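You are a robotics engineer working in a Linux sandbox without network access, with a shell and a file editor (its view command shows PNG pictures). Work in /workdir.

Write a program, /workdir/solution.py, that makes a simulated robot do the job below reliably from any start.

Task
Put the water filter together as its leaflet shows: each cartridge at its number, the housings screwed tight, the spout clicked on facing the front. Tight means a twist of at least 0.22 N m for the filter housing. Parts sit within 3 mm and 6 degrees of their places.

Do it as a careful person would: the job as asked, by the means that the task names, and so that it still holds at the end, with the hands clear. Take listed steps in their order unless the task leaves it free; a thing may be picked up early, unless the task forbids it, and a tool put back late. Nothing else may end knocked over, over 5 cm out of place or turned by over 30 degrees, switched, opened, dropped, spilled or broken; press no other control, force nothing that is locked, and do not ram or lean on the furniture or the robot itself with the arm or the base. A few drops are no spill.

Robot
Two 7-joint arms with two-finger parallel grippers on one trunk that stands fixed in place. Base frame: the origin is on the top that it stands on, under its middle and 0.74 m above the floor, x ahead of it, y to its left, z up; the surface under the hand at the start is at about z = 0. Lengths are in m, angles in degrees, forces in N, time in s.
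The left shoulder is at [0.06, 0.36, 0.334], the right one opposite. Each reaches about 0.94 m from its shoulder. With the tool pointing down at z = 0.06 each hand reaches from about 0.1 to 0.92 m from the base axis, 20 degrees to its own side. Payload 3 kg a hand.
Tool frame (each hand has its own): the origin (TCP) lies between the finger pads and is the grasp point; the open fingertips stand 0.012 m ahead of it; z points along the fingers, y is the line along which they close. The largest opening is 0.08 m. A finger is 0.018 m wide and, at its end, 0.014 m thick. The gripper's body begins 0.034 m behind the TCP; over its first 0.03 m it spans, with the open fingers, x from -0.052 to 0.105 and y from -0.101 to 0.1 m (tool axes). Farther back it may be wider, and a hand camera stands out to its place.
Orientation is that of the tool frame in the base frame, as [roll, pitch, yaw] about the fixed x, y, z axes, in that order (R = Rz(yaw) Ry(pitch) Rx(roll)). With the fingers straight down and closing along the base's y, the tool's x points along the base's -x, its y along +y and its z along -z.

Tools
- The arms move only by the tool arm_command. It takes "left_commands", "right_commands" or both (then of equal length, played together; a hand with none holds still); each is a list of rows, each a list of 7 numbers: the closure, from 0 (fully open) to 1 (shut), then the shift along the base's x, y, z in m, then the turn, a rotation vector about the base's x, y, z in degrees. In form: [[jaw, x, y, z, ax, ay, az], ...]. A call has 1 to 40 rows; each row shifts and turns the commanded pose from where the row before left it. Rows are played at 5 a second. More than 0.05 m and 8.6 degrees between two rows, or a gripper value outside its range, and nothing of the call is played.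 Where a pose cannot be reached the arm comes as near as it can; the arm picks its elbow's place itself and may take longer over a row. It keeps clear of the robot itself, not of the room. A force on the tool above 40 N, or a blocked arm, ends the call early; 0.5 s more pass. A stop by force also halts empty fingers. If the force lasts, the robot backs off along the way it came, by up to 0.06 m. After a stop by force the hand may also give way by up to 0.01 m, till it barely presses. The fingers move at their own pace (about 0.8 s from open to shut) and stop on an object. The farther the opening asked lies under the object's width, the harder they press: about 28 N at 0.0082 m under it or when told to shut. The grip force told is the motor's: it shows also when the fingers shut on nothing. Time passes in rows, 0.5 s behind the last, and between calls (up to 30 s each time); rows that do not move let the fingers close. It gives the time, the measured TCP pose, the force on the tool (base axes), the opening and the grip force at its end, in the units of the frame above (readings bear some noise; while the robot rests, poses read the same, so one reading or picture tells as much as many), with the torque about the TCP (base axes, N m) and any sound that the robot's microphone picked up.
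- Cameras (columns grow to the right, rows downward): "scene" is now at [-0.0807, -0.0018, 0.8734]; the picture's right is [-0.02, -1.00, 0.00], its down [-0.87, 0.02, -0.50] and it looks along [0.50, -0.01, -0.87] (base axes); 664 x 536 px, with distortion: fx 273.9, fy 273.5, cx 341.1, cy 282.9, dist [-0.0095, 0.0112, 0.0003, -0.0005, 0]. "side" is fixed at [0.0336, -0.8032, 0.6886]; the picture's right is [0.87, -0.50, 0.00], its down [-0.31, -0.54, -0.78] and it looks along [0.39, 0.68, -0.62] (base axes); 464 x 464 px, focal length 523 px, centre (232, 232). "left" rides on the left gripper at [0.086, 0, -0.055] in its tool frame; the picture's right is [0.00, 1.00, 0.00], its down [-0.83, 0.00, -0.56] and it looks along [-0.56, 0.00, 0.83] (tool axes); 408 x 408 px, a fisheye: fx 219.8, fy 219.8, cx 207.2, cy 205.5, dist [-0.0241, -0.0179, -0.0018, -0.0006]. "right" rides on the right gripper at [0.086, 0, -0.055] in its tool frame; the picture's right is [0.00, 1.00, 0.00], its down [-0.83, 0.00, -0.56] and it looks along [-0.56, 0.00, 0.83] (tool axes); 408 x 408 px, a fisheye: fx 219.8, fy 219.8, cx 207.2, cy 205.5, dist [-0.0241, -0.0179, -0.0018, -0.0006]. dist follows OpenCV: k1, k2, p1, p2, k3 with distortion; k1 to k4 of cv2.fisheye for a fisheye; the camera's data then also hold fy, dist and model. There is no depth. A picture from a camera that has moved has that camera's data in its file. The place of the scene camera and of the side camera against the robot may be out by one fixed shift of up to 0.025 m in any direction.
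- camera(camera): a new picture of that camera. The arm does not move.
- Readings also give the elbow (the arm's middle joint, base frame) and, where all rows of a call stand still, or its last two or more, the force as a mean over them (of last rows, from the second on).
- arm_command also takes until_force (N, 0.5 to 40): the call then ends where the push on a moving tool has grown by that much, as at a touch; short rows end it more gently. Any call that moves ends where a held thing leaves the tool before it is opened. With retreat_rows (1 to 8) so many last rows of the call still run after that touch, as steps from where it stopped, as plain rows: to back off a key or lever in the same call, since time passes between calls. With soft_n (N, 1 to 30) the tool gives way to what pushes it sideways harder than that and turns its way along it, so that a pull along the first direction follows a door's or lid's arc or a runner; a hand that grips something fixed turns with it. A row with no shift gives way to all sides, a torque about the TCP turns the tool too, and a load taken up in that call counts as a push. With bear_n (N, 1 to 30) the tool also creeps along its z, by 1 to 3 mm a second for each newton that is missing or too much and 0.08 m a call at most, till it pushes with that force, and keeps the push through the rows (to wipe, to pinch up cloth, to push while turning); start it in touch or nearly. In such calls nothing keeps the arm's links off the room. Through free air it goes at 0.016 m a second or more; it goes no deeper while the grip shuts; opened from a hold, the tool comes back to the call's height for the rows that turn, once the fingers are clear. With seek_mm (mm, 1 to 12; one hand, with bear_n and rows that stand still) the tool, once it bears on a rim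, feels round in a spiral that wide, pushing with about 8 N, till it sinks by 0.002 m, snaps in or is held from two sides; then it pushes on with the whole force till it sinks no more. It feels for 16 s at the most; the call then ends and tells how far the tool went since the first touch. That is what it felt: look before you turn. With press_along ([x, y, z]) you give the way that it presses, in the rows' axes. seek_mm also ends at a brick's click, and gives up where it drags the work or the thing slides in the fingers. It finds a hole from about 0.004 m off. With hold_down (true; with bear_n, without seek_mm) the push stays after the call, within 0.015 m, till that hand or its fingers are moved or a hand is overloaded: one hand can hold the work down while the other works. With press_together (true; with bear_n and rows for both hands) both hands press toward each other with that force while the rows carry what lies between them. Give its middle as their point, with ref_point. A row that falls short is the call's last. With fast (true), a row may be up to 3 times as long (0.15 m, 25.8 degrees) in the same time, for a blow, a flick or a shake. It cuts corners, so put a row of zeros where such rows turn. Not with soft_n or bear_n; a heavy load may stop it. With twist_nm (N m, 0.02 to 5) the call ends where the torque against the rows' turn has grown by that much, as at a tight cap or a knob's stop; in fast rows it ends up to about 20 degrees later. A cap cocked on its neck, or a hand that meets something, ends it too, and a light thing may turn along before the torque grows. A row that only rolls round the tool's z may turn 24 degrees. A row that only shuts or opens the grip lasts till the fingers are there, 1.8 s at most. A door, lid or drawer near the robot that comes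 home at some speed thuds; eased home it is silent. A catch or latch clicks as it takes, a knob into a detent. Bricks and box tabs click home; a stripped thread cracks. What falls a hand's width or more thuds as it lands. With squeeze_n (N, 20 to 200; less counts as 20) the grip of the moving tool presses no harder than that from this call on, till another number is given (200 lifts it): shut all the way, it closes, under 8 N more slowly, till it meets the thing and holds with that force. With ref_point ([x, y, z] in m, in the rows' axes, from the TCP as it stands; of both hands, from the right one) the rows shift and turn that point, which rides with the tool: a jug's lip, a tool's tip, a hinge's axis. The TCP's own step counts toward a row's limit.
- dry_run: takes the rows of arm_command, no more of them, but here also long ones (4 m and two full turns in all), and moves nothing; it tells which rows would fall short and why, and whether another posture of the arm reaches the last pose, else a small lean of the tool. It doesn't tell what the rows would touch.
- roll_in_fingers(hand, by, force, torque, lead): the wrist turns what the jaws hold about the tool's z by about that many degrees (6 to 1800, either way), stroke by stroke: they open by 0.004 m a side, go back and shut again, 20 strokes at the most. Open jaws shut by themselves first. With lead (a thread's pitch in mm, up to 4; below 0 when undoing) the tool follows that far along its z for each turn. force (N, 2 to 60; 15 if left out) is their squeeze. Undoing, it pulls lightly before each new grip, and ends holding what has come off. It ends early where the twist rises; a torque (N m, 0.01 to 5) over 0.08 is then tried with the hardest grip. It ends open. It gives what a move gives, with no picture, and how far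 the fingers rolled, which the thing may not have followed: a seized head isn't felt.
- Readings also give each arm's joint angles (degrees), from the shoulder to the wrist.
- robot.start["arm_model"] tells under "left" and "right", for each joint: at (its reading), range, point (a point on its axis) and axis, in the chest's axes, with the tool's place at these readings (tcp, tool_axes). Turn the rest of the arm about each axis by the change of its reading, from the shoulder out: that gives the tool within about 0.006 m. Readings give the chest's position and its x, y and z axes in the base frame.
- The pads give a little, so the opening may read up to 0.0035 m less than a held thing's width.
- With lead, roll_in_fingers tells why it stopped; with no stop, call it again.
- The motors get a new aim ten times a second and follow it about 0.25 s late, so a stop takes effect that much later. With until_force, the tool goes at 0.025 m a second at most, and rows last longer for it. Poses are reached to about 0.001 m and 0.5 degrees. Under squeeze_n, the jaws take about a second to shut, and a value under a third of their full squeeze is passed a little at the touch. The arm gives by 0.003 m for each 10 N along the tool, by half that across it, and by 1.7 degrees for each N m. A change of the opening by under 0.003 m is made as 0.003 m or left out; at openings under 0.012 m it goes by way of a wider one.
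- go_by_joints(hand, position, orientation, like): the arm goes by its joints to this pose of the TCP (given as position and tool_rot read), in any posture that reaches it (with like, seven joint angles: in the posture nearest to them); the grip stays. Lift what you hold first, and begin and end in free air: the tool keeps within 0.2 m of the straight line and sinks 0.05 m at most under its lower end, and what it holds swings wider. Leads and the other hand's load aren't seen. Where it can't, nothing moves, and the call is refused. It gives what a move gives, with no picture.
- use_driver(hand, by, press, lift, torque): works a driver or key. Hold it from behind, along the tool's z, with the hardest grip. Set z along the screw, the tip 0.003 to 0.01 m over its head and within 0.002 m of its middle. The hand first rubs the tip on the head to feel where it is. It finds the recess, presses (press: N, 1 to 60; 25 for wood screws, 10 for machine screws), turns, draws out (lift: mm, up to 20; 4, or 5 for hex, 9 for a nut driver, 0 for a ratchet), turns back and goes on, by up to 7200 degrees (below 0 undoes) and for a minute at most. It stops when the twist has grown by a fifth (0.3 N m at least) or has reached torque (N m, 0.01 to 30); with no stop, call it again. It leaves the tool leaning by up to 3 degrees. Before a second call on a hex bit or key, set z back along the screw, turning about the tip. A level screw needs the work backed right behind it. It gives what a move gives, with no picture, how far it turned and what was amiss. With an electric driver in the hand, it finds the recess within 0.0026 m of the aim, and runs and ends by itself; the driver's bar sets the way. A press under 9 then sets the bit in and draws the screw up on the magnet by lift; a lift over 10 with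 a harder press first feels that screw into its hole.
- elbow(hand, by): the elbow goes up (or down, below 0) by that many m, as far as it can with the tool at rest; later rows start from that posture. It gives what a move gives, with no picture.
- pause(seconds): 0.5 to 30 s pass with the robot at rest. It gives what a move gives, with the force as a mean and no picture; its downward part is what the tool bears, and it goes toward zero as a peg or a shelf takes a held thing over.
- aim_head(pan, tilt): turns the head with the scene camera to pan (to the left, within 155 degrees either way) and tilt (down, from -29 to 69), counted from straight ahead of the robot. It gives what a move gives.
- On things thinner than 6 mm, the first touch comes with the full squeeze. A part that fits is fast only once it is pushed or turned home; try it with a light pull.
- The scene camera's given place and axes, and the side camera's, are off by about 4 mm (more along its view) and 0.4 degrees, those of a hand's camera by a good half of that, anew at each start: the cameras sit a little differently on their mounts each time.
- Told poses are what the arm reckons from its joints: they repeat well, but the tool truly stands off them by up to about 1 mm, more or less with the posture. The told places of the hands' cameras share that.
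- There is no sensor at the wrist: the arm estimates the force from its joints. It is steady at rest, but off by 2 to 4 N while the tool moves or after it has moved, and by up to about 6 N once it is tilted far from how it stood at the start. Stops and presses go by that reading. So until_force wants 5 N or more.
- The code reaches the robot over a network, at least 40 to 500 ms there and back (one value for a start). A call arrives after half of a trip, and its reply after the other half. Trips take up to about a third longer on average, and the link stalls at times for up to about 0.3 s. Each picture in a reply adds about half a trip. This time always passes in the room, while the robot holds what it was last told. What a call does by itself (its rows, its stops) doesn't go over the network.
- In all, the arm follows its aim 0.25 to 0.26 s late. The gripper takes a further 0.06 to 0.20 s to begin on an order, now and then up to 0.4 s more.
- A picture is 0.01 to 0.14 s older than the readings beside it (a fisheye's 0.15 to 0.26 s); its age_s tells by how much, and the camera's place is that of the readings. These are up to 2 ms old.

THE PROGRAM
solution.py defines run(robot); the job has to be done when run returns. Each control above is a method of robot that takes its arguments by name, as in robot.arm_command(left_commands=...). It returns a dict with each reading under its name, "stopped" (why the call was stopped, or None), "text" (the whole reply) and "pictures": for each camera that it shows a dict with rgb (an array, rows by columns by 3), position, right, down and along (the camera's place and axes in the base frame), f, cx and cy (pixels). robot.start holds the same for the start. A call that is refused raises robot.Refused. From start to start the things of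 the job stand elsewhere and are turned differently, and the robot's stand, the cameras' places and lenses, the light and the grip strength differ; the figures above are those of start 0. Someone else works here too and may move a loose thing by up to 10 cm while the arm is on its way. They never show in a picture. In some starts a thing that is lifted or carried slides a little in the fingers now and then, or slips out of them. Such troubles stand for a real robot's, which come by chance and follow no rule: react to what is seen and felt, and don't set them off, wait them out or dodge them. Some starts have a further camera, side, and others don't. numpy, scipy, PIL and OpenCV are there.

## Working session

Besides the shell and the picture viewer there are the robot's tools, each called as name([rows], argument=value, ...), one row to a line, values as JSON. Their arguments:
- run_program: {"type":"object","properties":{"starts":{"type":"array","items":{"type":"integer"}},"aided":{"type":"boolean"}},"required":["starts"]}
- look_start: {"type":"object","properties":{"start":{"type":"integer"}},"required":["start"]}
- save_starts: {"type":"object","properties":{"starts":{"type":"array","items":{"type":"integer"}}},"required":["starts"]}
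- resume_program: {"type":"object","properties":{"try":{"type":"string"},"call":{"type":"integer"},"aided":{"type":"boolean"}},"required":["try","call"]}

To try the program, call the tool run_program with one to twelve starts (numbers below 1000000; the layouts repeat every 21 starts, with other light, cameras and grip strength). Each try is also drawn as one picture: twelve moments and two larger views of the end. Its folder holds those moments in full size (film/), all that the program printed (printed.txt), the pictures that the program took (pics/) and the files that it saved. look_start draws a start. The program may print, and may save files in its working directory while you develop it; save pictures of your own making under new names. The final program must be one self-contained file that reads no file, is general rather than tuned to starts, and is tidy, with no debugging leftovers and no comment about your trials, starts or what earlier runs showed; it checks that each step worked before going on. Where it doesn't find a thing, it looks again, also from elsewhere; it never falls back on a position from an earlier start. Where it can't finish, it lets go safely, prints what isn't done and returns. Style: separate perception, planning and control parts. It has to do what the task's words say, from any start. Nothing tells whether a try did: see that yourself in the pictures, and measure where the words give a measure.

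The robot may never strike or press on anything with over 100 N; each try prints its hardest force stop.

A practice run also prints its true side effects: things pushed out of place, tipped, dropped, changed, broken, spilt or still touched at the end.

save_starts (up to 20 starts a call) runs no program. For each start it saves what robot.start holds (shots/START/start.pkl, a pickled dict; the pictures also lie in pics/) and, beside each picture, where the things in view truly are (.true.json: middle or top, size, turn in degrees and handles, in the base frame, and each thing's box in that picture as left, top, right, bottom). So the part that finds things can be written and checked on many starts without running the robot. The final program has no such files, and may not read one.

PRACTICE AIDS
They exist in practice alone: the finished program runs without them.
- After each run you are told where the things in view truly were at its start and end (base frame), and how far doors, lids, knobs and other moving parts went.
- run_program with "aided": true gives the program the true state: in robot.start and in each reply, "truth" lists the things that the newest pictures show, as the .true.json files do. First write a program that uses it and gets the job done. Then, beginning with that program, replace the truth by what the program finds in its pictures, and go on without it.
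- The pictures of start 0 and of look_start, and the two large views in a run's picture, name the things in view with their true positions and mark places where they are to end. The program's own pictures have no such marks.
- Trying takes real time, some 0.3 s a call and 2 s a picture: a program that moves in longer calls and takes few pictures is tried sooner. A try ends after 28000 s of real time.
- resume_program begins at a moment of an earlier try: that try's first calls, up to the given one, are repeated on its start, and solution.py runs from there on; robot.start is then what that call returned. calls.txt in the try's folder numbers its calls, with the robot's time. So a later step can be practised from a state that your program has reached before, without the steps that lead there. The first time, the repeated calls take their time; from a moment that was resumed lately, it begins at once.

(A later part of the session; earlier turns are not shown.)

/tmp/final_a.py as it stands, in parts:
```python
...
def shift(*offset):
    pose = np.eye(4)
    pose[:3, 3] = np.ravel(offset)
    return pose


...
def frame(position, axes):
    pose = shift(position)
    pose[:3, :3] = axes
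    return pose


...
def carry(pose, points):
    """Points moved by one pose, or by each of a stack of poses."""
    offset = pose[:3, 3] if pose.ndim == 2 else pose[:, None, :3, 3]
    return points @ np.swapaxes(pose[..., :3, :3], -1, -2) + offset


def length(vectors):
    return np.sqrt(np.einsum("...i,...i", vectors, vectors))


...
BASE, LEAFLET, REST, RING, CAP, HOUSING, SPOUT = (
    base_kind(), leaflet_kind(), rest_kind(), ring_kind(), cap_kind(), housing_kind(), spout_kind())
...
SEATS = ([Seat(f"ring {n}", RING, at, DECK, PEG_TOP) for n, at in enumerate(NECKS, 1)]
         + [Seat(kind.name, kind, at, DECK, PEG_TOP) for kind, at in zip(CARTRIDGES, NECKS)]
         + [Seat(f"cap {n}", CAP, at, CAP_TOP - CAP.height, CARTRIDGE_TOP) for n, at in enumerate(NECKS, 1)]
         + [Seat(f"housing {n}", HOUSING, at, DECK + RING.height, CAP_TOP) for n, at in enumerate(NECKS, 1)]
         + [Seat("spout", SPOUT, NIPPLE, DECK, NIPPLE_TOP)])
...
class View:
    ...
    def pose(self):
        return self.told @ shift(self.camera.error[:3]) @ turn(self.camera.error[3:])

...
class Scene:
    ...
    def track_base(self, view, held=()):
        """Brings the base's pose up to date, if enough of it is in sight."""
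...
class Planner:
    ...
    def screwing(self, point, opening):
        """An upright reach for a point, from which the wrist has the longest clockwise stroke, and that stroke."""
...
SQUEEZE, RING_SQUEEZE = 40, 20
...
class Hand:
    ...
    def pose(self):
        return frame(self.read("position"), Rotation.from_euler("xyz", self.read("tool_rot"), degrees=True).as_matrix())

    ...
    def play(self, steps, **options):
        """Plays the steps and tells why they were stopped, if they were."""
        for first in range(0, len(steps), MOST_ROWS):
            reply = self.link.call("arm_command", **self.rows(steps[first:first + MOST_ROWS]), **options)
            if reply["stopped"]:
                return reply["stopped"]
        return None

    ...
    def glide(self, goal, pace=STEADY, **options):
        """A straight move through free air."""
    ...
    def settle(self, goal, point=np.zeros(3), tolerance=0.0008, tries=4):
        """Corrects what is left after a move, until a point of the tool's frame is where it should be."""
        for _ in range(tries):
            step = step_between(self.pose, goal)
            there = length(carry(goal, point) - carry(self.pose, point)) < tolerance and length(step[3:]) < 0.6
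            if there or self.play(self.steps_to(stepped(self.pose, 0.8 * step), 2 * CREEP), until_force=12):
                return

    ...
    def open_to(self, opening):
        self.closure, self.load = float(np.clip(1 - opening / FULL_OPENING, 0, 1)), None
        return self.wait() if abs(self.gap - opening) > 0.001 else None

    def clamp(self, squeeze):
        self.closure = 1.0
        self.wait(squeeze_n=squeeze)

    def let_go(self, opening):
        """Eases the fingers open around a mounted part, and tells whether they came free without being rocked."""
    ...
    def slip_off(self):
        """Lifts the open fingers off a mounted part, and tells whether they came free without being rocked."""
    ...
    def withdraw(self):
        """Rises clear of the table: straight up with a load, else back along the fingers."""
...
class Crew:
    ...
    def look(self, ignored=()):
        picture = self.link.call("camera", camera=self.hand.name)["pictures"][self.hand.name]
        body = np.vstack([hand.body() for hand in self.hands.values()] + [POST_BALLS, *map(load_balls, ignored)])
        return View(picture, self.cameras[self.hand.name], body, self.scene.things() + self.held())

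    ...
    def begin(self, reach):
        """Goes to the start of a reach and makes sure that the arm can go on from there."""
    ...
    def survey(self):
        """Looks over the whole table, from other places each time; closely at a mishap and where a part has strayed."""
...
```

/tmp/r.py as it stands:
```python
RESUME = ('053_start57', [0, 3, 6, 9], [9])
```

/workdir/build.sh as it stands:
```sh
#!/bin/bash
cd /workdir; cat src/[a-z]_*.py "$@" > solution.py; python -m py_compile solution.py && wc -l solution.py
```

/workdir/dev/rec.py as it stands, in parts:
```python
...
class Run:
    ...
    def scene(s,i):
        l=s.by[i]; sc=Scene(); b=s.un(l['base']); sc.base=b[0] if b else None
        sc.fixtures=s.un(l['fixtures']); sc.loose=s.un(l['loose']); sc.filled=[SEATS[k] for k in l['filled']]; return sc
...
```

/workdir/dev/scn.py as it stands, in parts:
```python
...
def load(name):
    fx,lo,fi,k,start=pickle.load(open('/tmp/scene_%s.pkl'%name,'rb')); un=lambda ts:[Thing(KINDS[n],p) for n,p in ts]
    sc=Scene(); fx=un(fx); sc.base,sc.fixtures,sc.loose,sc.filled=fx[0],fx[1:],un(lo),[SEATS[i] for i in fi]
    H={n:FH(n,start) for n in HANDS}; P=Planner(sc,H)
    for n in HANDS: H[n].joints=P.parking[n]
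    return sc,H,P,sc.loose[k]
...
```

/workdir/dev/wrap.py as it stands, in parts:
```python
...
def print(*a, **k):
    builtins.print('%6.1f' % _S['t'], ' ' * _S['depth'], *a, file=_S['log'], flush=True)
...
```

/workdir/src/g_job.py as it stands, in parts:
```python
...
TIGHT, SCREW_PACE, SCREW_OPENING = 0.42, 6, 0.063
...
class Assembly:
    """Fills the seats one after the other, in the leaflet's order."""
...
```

View /workdir/v/a.png

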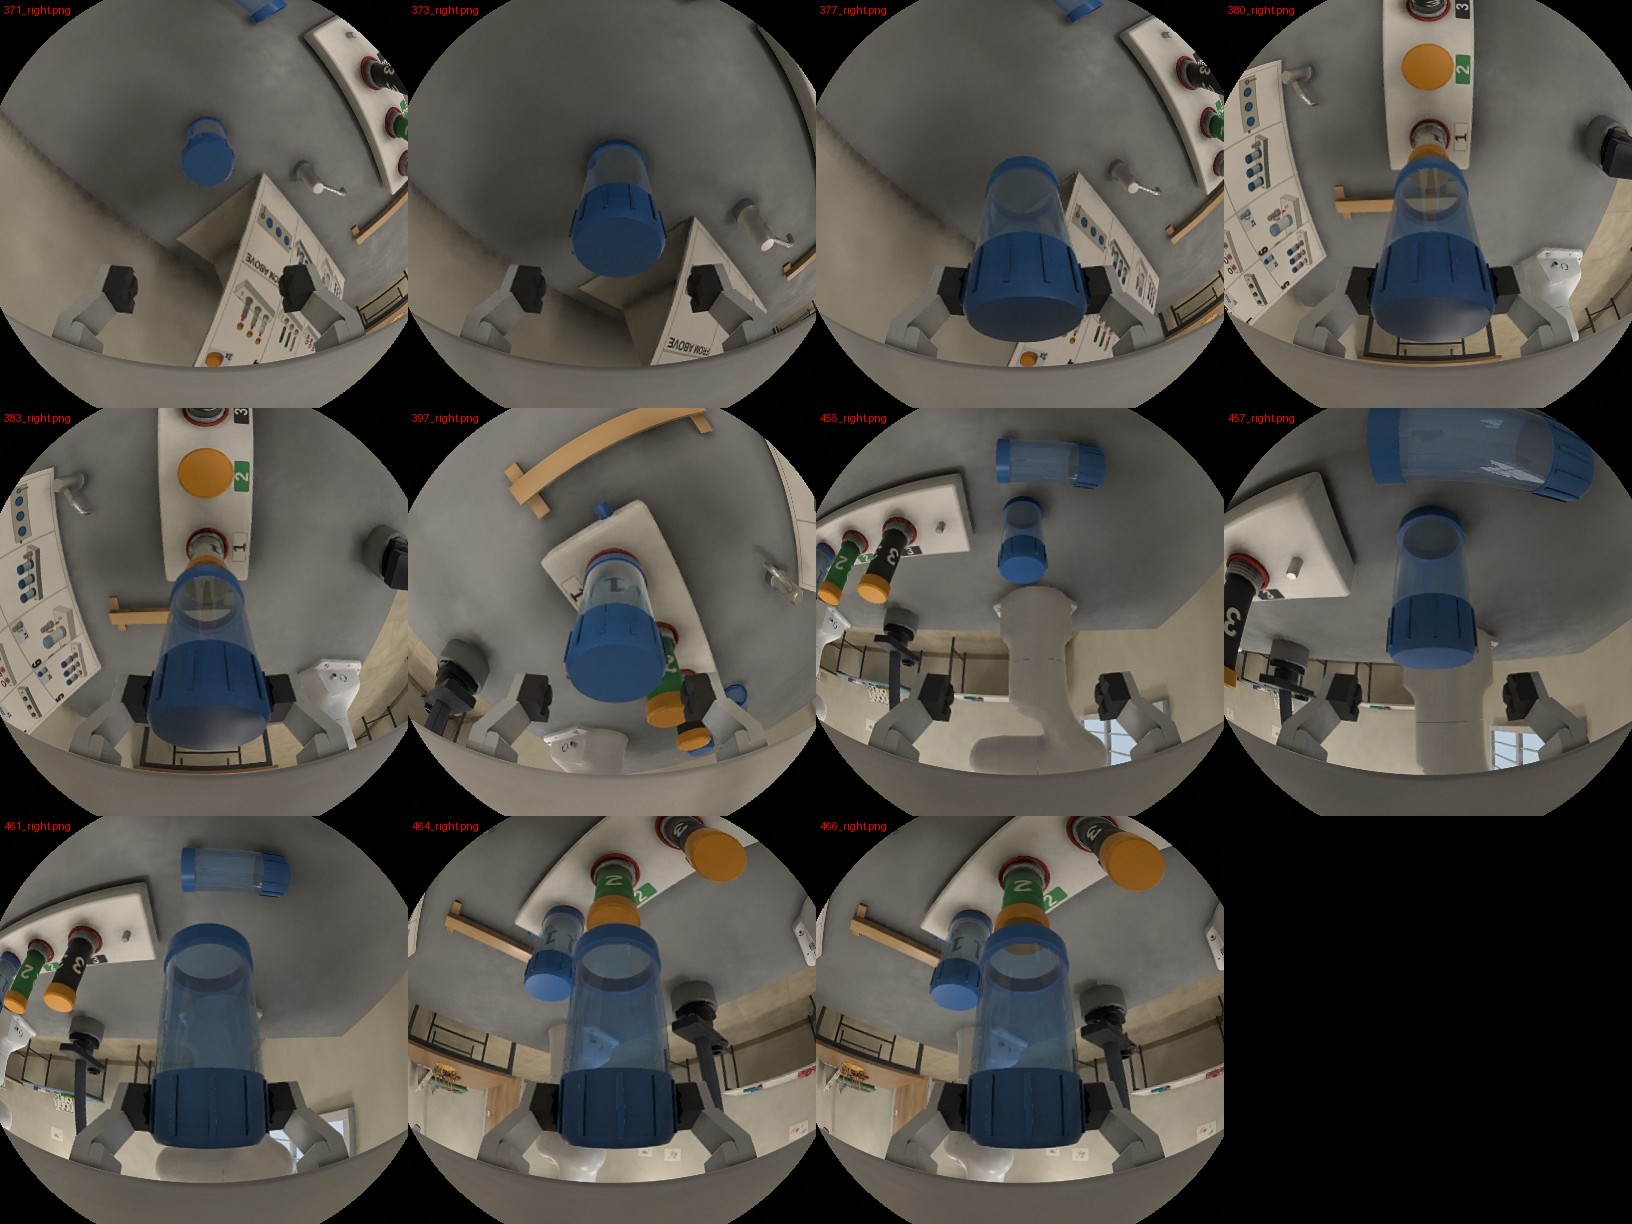

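```bash
cd /workdir; cat dev/resume.py; echo ------; sed -n 1,60p dev/wrap.py; echo -----; tail -3 runs/058_start104/calls.txt; grep -n "^class Scene" -A28 src/d_perception.py
```

```text
# ---------------------------------------------------------------- resuming: RESUME = (run, filled seats, seats to do)
_run2 = run
def run(robot):
    first = pickle.load(open('/workdir/runs/%s/record.pkl' % RESUME[0], 'rb'))[0][0][2]
    class R:
        Refused = robot.Refused
        start = {**first, **{k: v for k, v in robot.start.items() if k != 'pictures'}}
        def __getattr__(s, n): return getattr(robot, n)
    _run2(R())
def _carry_out(s):
    s.scene.filled = [SEATS[i] for i in RESUME[1]]; s.scene.fallen |= set(RESUME[3]) if len(RESUME) > 3 else set()
    for hand in s.crew.hands.values(): hand.glide(shift(0, 0, max(0.3 - hand.pose[2, 3], 0)) @ hand.pose, BRISK)
    for i in RESUME[2]: s.complete(SEATS[i]); s.done.append(SEATS[i])
------


# ---------------------------------------------------------------- development wrapper
import pickle, time, builtins, traceback, sys
np.set_printoptions(precision=1, suppress=True, linewidth=200)
_S = dict(t=0.0, truth={}, depth=0, log=None, record=[])
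def print(*a, **k):
    builtins.print('%6.1f' % _S['t'], ' ' * _S['depth'], *a, file=_S['log'], flush=True)
_NAMES = {'ring': 'sealing', 'cartridge 1': 'sediment', 'cartridge 2': 'carbon', 'cartridge 3': 'block', 'cap': 'end cap', 'housing': 'housing', 'spout': 'spout', 'base': 'base', 'rest': 'rest', 'leaflet': 'leaflet'}
def _centre(t):
    if t.kind is SPOUT: return carry(t.pose, np.array([-0.0245, 0, 0.0315]))
    if t.kind is BASE: return carry(t.pose, np.array([0, -0.0152, 0.03]))
    return t.middle
def _vs(t):
    c = [x for x in _S['truth'] if _NAMES[t.kind.name] in x['name']]
    s = '%s at %s lean %.1f' % (t.kind.name, _centre(t) * 1e3, t.lean) + ('' if t.kind.symmetric else ' yaw %.1f' % heading(t.pose[:2, 0]))
    if not c: return s
    x = min(c, key=lambda x: length(np.array(x['centre']) - _centre(t)))
    return s + ' | err %s true tilt %s' % ((_centre(t) - x['centre']) * 1e3, x['tilt']) + ('' if t.kind.symmetric else ' yaw %s' % ((x['yaw'] + 270) % 360 - 180))
class _Recorder:
    def __init__(s, robot):
        s._r = robot; s.Refused = robot.Refused; s.start = {k: v for k, v in robot.start.items() if k != 'truth'}
        _S['truth'] = robot.start.get('truth') or []; _S['record'].append(('start', None, robot.start))
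    def __getattr__(s, name):
        def call(**k):
            try: rep = getattr(s._r, name)(**k)
            except s.Refused as e:
                _S['record'].append((name, k, str(e))); print('!! refused', name, e); raise
            _S['record'].append((name, k, rep)); _S['t'] = rep.get('time_s', _S['t'])
            if rep.get('truth'): _S['truth'] = rep['truth']
            h = k.get('hand') or k.get('camera') or ('left' if 'left_commands' in k else 'right')
            ex = {a: v for a, v in rep.items() if not a.startswith(('stop', 'left_', 'right_', 'chest', 'head', 'left j', 'right j')) and a not in ('text', 'truth', 'pictures', 'time_s', 'arm_model') and v is not None}
            if name == 'dry_run':
                if 'every row is in reach' not in rep['text']: print('!! dry', rep['text'][:300])
            elif name == 'camera': print('. #%d cam' % (len(_S['record']) - 1), h[0])
            else:
                rows = k.get(h + '_commands'); opts = {a: v for a, v in k.items() if a not in ('hand', 'position', 'like', 'orientation', h + '_commands')}
                d = '' if rows is None else '%d x %s' % (len(rows), np.sum(rows, 0)[1:] * [1e3, 1e3, 1e3, 1, 1, 1])
                print('. #%d' % (len(_S['record']) - 1), name[:3], h[0], d, opts or '', '->', np.array(rep[h + '_position']) * 1e3, np.array(rep[h + '_tool_rot']), 'F', np.array(rep[h + '_ft_force']), 'Mz', rep[h + '_moment'][2], 'gap %.1f' % (rep[h + '_finger_gap'] * 1e3), rep[h + '_grip_force'], ('STOP ' + rep['stopped'][:110]) if rep['stopped'] else '', ex or '')
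            return {a: v for a, v in rep.items() if a != 'truth'}
        return call
def _short(a):
    if isinstance(a, Seat): return a.name
    if isinstance(a, Thing): return _vs(a)
    if isinstance(a, Reach): return '<%s %s tilt %.0f yaw %.0f cost %.0f q %s>' % (a.hand, a.tool[:3, 3] * 1e3, angle_between(-a.tool[:3, 2], Z) * np.sign(a.tool[2, 0] + 1e-9), heading(-a.tool[:2, 0]), a.cost, None if a.joints is None else a.joints.round())
    if isinstance(a, tuple): return ' '.join(_short(x) for x in a)
    if isinstance(a, (str, bool, int, float, np.integer)): return str(a)
    return ''
def _trace(cls, name, after=None):
    f = getattr(cls, name)
    def g(self, *a, **k):
        t0 = time.process_time()
        if not after: print('>', name, _short(a[:1] if name in ('smooth', 'press') else a))
        _S['depth'] += 1; _S['stack'].append(name + ' ' + (a[0].name if a and isinstance(a[0], Seat) else a[0].part.kind.name if a and isinstance(a[0], Reach) and a[0].part else ''))
        try: r = f(self, *a, **k)
        finally: _S['depth'] -= 1; _S['stack'].pop()
        if after: print('=', name, after(self, a, r), '(%.1fs)' % (time.process_time() - t0))
        return r
    setattr(cls, name, g)
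for _c, _ns in ((Assembly, 'complete insert lower secure smooth screw finish'), (Crew, 'survey pick_up set_down recover')):
-----
735 1398.0 s arm_command
736 1398.1 s camera
737 1400.7 s go_by_joints
473:class Scene:
474-    """What stands on the table, as far as the pictures have shown it."""
475-
476-    def __init__(self):
477-        self.base, self.fixtures, self.loose, self.filled, self.fallen = None, [], [], [], set()
478-
479-    def place_of(self, seat):
480-        return self.base.pose @ seat.pose
481-
482-    def mounted(self, but=None):
483-        return [Thing(seat.kind, self.place_of(seat)) for seat in self.filled if seat is not but]
484-
485-    def things(self, but=None):
486-        if not self.base:
487-            return []
488-        return [thing for thing in [self.base] + self.fixtures + self.loose if thing is not but] + self.mounted(but)
489-
490-    def find_fixtures(self, views):
491-        sweep = Sweep(views)
492-        base = sweep.find(BASE, [], self.base)
493-        leaflet = base and sweep.find(LEAFLET, [base], *self.fixtures[:1])
494-        if not leaflet:
495-            raise Lost("the base and its leaflet were not seen")
496-        self.base, self.fixtures = base, [leaflet]
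497-
498-    def calibrate(self, camera, views):
499-        """Finds how a camera sits on its hand, from views of the base from several sides."""
500-        for doubt in (0.008, 0.003):
501-            self.base, _ = fit(self.base, views, self.mounted(), ON_TABLE, doubt, camera=camera)
```

save_starts(starts=[100,104])

```text
shots/100: start.pkl, pics/000_scene.true.json, pics/000_right.true.json, pics/000_left.true.json, pics/000_side.true.json
shots/104: start.pkl, pics/000_scene.true.json, pics/000_right.true.json, pics/000_left.true.json, pics/000_side.true.json
```

```bash
cd /workdir; cat > dev/twist.py <<'E'


def run(robot):
    import pickle
    first = pickle.load(open('/workdir/shots/%d/start.pkl' % START, 'rb'))
    class R:
        Refused = robot.Refused
        start = {**first, **{k: v for k, v in robot.start.items() if k != 'pictures'}}
        def __getattr__(s, n): return getattr(robot, n)
    job = Assembly(R()); crew = job.crew
    job.scene.filled = list(SEATS)
    crew.survey()
    for seat in [s for s in SEATS if s.kind is HOUSING]:
        point = carry(job.scene.base.pose @ seat.pose, (HOUSING.height - 0.02) * Z)
        reach, stroke = job.planner.screwing(point, SCREW_OPENING)
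        crew.begin(reach); hand = crew.hand
        hand.open_to(SCREW_OPENING); hand.glide(shift(0, 0, 0.045) @ reach.tool)
        job.scene.track_base(crew.look())
        point = carry(job.scene.base.pose @ seat.pose, (HOUSING.height - 0.02) * Z)
        low = frame(point, reach.tool[:3, :3]); hand.glide(low, 0.005, until_force=9); hand.settle(low)
        def yaw():
            t = [x for x in robot.camera(camera=hand.name)['truth'] if 'housing' in x['name']]
            return min(t, key=lambda x: length(np.array(x['centre'])[:2] - point[:2]))['yaw']
        def step():
            hand.play([np.r_[0, 0, 0, hand.pose[:3, 2]]] + [np.zeros(6)] * 2); return hand.twist
        free = np.mean([step() for _ in range(6)][2:])
        y0 = yaw(); hand.clamp(SQUEEZE); out = []
        for _ in range(12):
            t = step() - free; out.append('%.2f/%.1f' % (t, y0 - yaw()))
            if t > 0.5: break
        print(seat.name, 'twist over free rolling / true turn:', ' '.join(out))
        hand.let_go(SCREW_OPENING); hand.slip_off(); hand.withdraw()
E
echo "START = 100" > /tmp/r.py; ./build.sh /tmp/r.py dev/twist.py
```

```text
2487 solution.py
```

resume_program(try="runs/058_start100", call=738, aided=true)

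```text
start 100: the program ran to its end; ended at 1460 s after 83 calls; force stops 0; side effects: none; picture: runs/060_start100/film.png
truly, at the start (base frame, m): sealing ring middle [0.309, 0.13, 0.021], turned -89.0 degrees; sediment cartridge middle [0.471, 0.213, 0.048], turned 153.0 degrees; end cap middle [0.524, -0.514, 0.007], turned -125.0 degrees; sealing ring middle [0.381, 0.131, 0.021], turned -89.0 degrees; carbon cartridge middle [0.322, 0.253, 0.048], turned -149.0 degrees; end cap middle [0.169, -0.202, 0.007], turned -144.0 degrees; sealing ring middle [0.453, 0.133, 0.021], turned -89.0 degrees; block cartridge middle [0.37, 0.375, 0.048], turned -51.0 degrees; end cap middle [0.207, -0.392, 0.007], turned -137.0 degrees; filter housing middle [0.305, -0.331, 0.052], turned -92.0 degrees; filter housing middle [0.393, -0.358, 0.026], turned -91.0 degrees; filter housing middle [0.572, -0.237, 0.052], turned -91.0 degrees; filter spout middle [0.488, -0.079, 0.031], turned -147.0 degrees; filter leaflet middle [0.651, 0.068, 0.133], turned -91.0 degrees; seal rest middle [0.381, 0.131, 0.009], turned -89.0 degrees; water filter base middle [0.32, -0.093, 0.03], turned -90.0 degrees
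truly, at the end (base frame, m): sealing ring middle [0.317, -0.168, 0.04], turned -60.0 degrees; sediment cartridge middle [0.319, 0.012, 0.086], turned 107.0 degrees; end cap middle [0.319, 0.012, 0.132], turned -53.0 degrees; sealing ring middle [0.318, 0.013, 0.04], turned -135.0 degrees; carbon cartridge middle [0.318, -0.077, 0.086], turned -178.0 degrees; sealing ring middle [0.318, -0.078, 0.04], turned -135.0 degrees; block cartridge middle [0.318, -0.168, 0.086], turned 155.0 degrees; end cap middle [0.318, -0.168, 0.132], turned -94.0 degrees; filter housing middle [0.318, -0.077, 0.095], turned -143.0 degrees; filter housing middle [0.318, -0.167, 0.095], turned -42.0 degrees; filter housing middle [0.319, 0.013, 0.095], turned -54.0 degrees; filter spout middle [0.293, -0.231, 0.069], turned -91.0 degrees; water filter base middle [0.318, -0.092, 0.03], turned -90.0 degrees; seal rest middle [0.38, 0.132, 0.009], turned -89.0 degrees; filter leaflet middle [0.651, 0.068, 0.133], turned -91.0 degrees
housing 1 twist over free rolling / true turn: 0.23/0.0 0.48/0.0 0.67/1.0
housing 2 twist over free rolling / true turn: 0.45/0.0 0.78/1.0
housing 3 twist over free rolling / true turn: 0.33/0.0 0.56/0.0
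```

```bash
cd /workdir; echo "START = 104" > /tmp/r.py; ./build.sh /tmp/r.py dev/twist.py; ls -l /tmp/final_a.py; cmp /tmp/final_a.py runs/058_start104/solution.py && echo "backup equals the tried file"
```

```text
2487 solution.py
-rw-r--r-- 1 agent agent 126276 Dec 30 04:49 /tmp/final_a.py
backup equals the tried file
```

resume_program(try="runs/058_start104", call=737, aided=true)

```text
start 104: the program ran to its end; ended at 1537 s after 91 calls; force stops 0; side effects: none; picture: runs/061_start104/film.png
truly, at the start (base frame, m): sealing ring middle [0.247, 0.25, 0.021], turned -92.0 degrees; sediment cartridge middle [0.368, 0.379, 0.048], turned -92.0 degrees; end cap middle [0.258, -0.478, 0.007], turned 96.0 degrees; sealing ring middle [0.319, 0.247, 0.021], turned -92.0 degrees; carbon cartridge middle [0.166, 0.204, 0.048], turned -47.0 degrees; end cap middle [0.342, -0.321, 0.007], turned -70.0 degrees; sealing ring middle [0.39, 0.245, 0.021], turned -92.0 degrees; block cartridge middle [0.288, 0.43, 0.048], turned -174.0 degrees; end cap middle [0.097, -0.042, 0.007], turned 162.0 degrees; filter housing middle [0.204, -0.268, 0.052], turned -103.0 degrees; filter housing middle [0.344, -0.21, 0.026], turned 162.0 degrees; filter housing middle [0.441, -0.221, 0.052], turned -80.0 degrees; filter spout middle [0.406, -0.05, 0.031], turned -126.0 degrees; filter leaflet middle [0.6, 0.089, 0.133], turned -92.0 degrees; seal rest middle [0.319, 0.247, 0.009], turned -92.0 degrees; water filter base middle [0.27, 0.007, 0.03], turned -90.0 degrees
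truly, at the end (base frame, m): sealing ring middle [0.27, -0.071, 0.04], turned -63.0 degrees; sediment cartridge middle [0.27, 0.11, 0.086], turned -137.0 degrees; end cap middle [0.269, 0.02, 0.132], turned 140.0 degrees; sealing ring middle [0.269, 0.02, 0.04], turned -20.0 degrees; carbon cartridge middle [0.269, 0.02, 0.086], turned -24.0 degrees; end cap middle [0.27, 0.11, 0.132], turned -9.0 degrees; sealing ring middle [0.269, 0.11, 0.04], turned 11.0 degrees; block cartridge middle [0.269, -0.07, 0.086], turned 155.0 degrees; end cap middle [0.269, -0.07, 0.132], turned 162.0 degrees; filter housing middle [0.269, 0.02, 0.095], turned 175.0 degrees; filter housing middle [0.27, -0.07, 0.095], turned 71.0 degrees; filter housing middle [0.269, 0.11, 0.095], turned -42.0 degrees; filter spout middle [0.245, -0.135, 0.069], turned -89.0 degrees; water filter base middle [0.269, 0.005, 0.03], turned -90.0 degrees; seal rest middle [0.318, 0.247, 0.009], turned -92.0 degrees; filter leaflet middle [0.6, 0.089, 0.133], turned -92.0 degrees
housing 1 twist over free rolling / true turn: 0.07/1.0 0.12/1.0 0.40/2.0 0.62/2.0
housing 2 twist over free rolling / true turn: 0.38/0.0 0.45/0.0 0.61/1.0
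housing 3 twist over free rolling / true turn: 0.41/0.0 0.46/0.0 0.56/0.0
```

```bash
cd /workdir; ./build.sh; cmp solution.py runs/058_start104/solution.py && echo "final restored"
```

```text
2454 solution.py
final restored
```

```bash
cd /workdir; cmp solution.py runs/058_start104/solution.py && echo "final in place"; cat > /tmp/q.py <<'E'
import pickle, sys, numpy as np
from scipy.spatial.transform import Rotation as R
for run in sys.argv[1:]:
    rec = pickle.load(open(run + "/record.pkl", "rb"))
    rec = rec[0] if isinstance(rec, tuple) else rec
    seq = []
    def flush():
        if len(seq) > 3:
            y = np.unwrap(np.radians([s[0] for s in seq])); y = np.degrees(y[0] - y)
            print(run[5:], " ".join("%.1f:%.2f" % (a, s[1]) for a, s in list(zip(y, seq))[-11:]))
        seq.clear()
    for name, k, rep in rec[1:]:
        if name == "arm_command" and isinstance(rep, dict):
            h = "left" if "left_commands" in k else "right"
            rows = np.array(k[h + "_commands"])
            if len(rows) == 3 and 0.9 < abs(rows[0, 6]) < 2.1 and not rows[1:, 1:].any() and rows[0, 0] == 1:
                seq.append((rep[h + "_tool_rot"][2], rep[h + "_moment"][2])); continue
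        flush()
E
OPENBLAS_NUM_THREADS=1 timeout 500 python /tmp/q.py runs/057_start83 runs/057_start73 runs/057_start74 runs/057_start75
```

```text
final in place
057_start83 0.0:0.28 2.2:0.08 4.2:0.13 6.1:0.23 8.2:0.16 10.1:0.32 10.9:0.46 11.5:0.36 12.3:0.64 13.1:0.68
057_start83 0.0:-0.01 2.0:0.05 3.9:0.10 6.2:0.25 8.0:0.13 10.1:0.05 11.8:0.39 12.4:0.39 13.3:0.54 14.1:0.59
057_start83 0.0:0.11 1.8:0.25 3.8:0.10 5.8:0.27 7.8:0.12 10.0:0.18 11.6:0.24 13.5:0.34 14.4:0.32 15.3:0.46 16.3:0.95
057_start73 1.8:-0.15 3.8:-0.18 5.9:-0.11 7.9:-0.26 9.8:0.00 10.5:0.04 11.4:0.20 12.3:0.10 13.3:0.04 14.2:0.34 15.0:0.80
057_start73 0.0:0.01 2.0:-0.06 4.0:-0.05 5.8:0.08 8.1:0.19 9.7:-0.07
057_start73 0.0:0.15 1.6:0.36 3.1:0.59 3.9:0.91
057_start73 0.0:0.09 2.0:-0.04 4.1:0.09 6.3:0.22 8.1:0.27 9.8:0.33 11.0:0.37 11.8:0.42 12.5:0.26 14.3:0.72 15.1:0.84
057_start74 19.3:0.42 20.2:0.40 21.0:0.57 22.0:0.74 22.7:0.76 23.5:0.62 24.8:0.73 25.7:0.66 26.6:0.63 27.5:0.91 28.6:0.78
057_start74 0.0:0.03 2.0:0.04 4.0:0.00 6.2:-0.01 7.8:0.04 10.0:0.14 11.7:0.29 12.6:0.35 13.4:-0.04 15.0:0.59 16.0:0.56
057_start74 0.0:-0.06 1.9:0.03 4.0:0.05 5.9:-0.04 7.7:-0.06 9.8:-0.14 11.6:-0.14 13.1:0.25 14.0:0.50
057_start75 14.1:0.10 16.1:0.06 18.1:0.14 20.1:0.12 22.1:0.05 23.9:0.09 26.3:0.11 28.3:0.00 30.1:0.11 31.9:0.04 34.3:0.09
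057_start75 13.9:0.09 15.9:0.01 18.0:0.04 20.0:0.03 22.0:0.08 24.0:0.10 26.0:0.07 28.0:0.00 29.9:0.13 31.8:0.19 33.5:0.31
057_start75 9.8:0.00 12.0:0.02 13.7:0.09 16.0:-0.01 18.0:0.07 20.0:-0.06 21.6:0.13 23.6:0.38 24.3:0.14 25.9:0.56 26.8:0.58
057_start75 0.0:0.20 2.2:0.23 4.0:0.25 6.2:0.24 8.3:0.21 10.1:0.19 12.0:0.11 13.7:0.44 14.6:0.32 16.2:0.80 16.9:0.87
```

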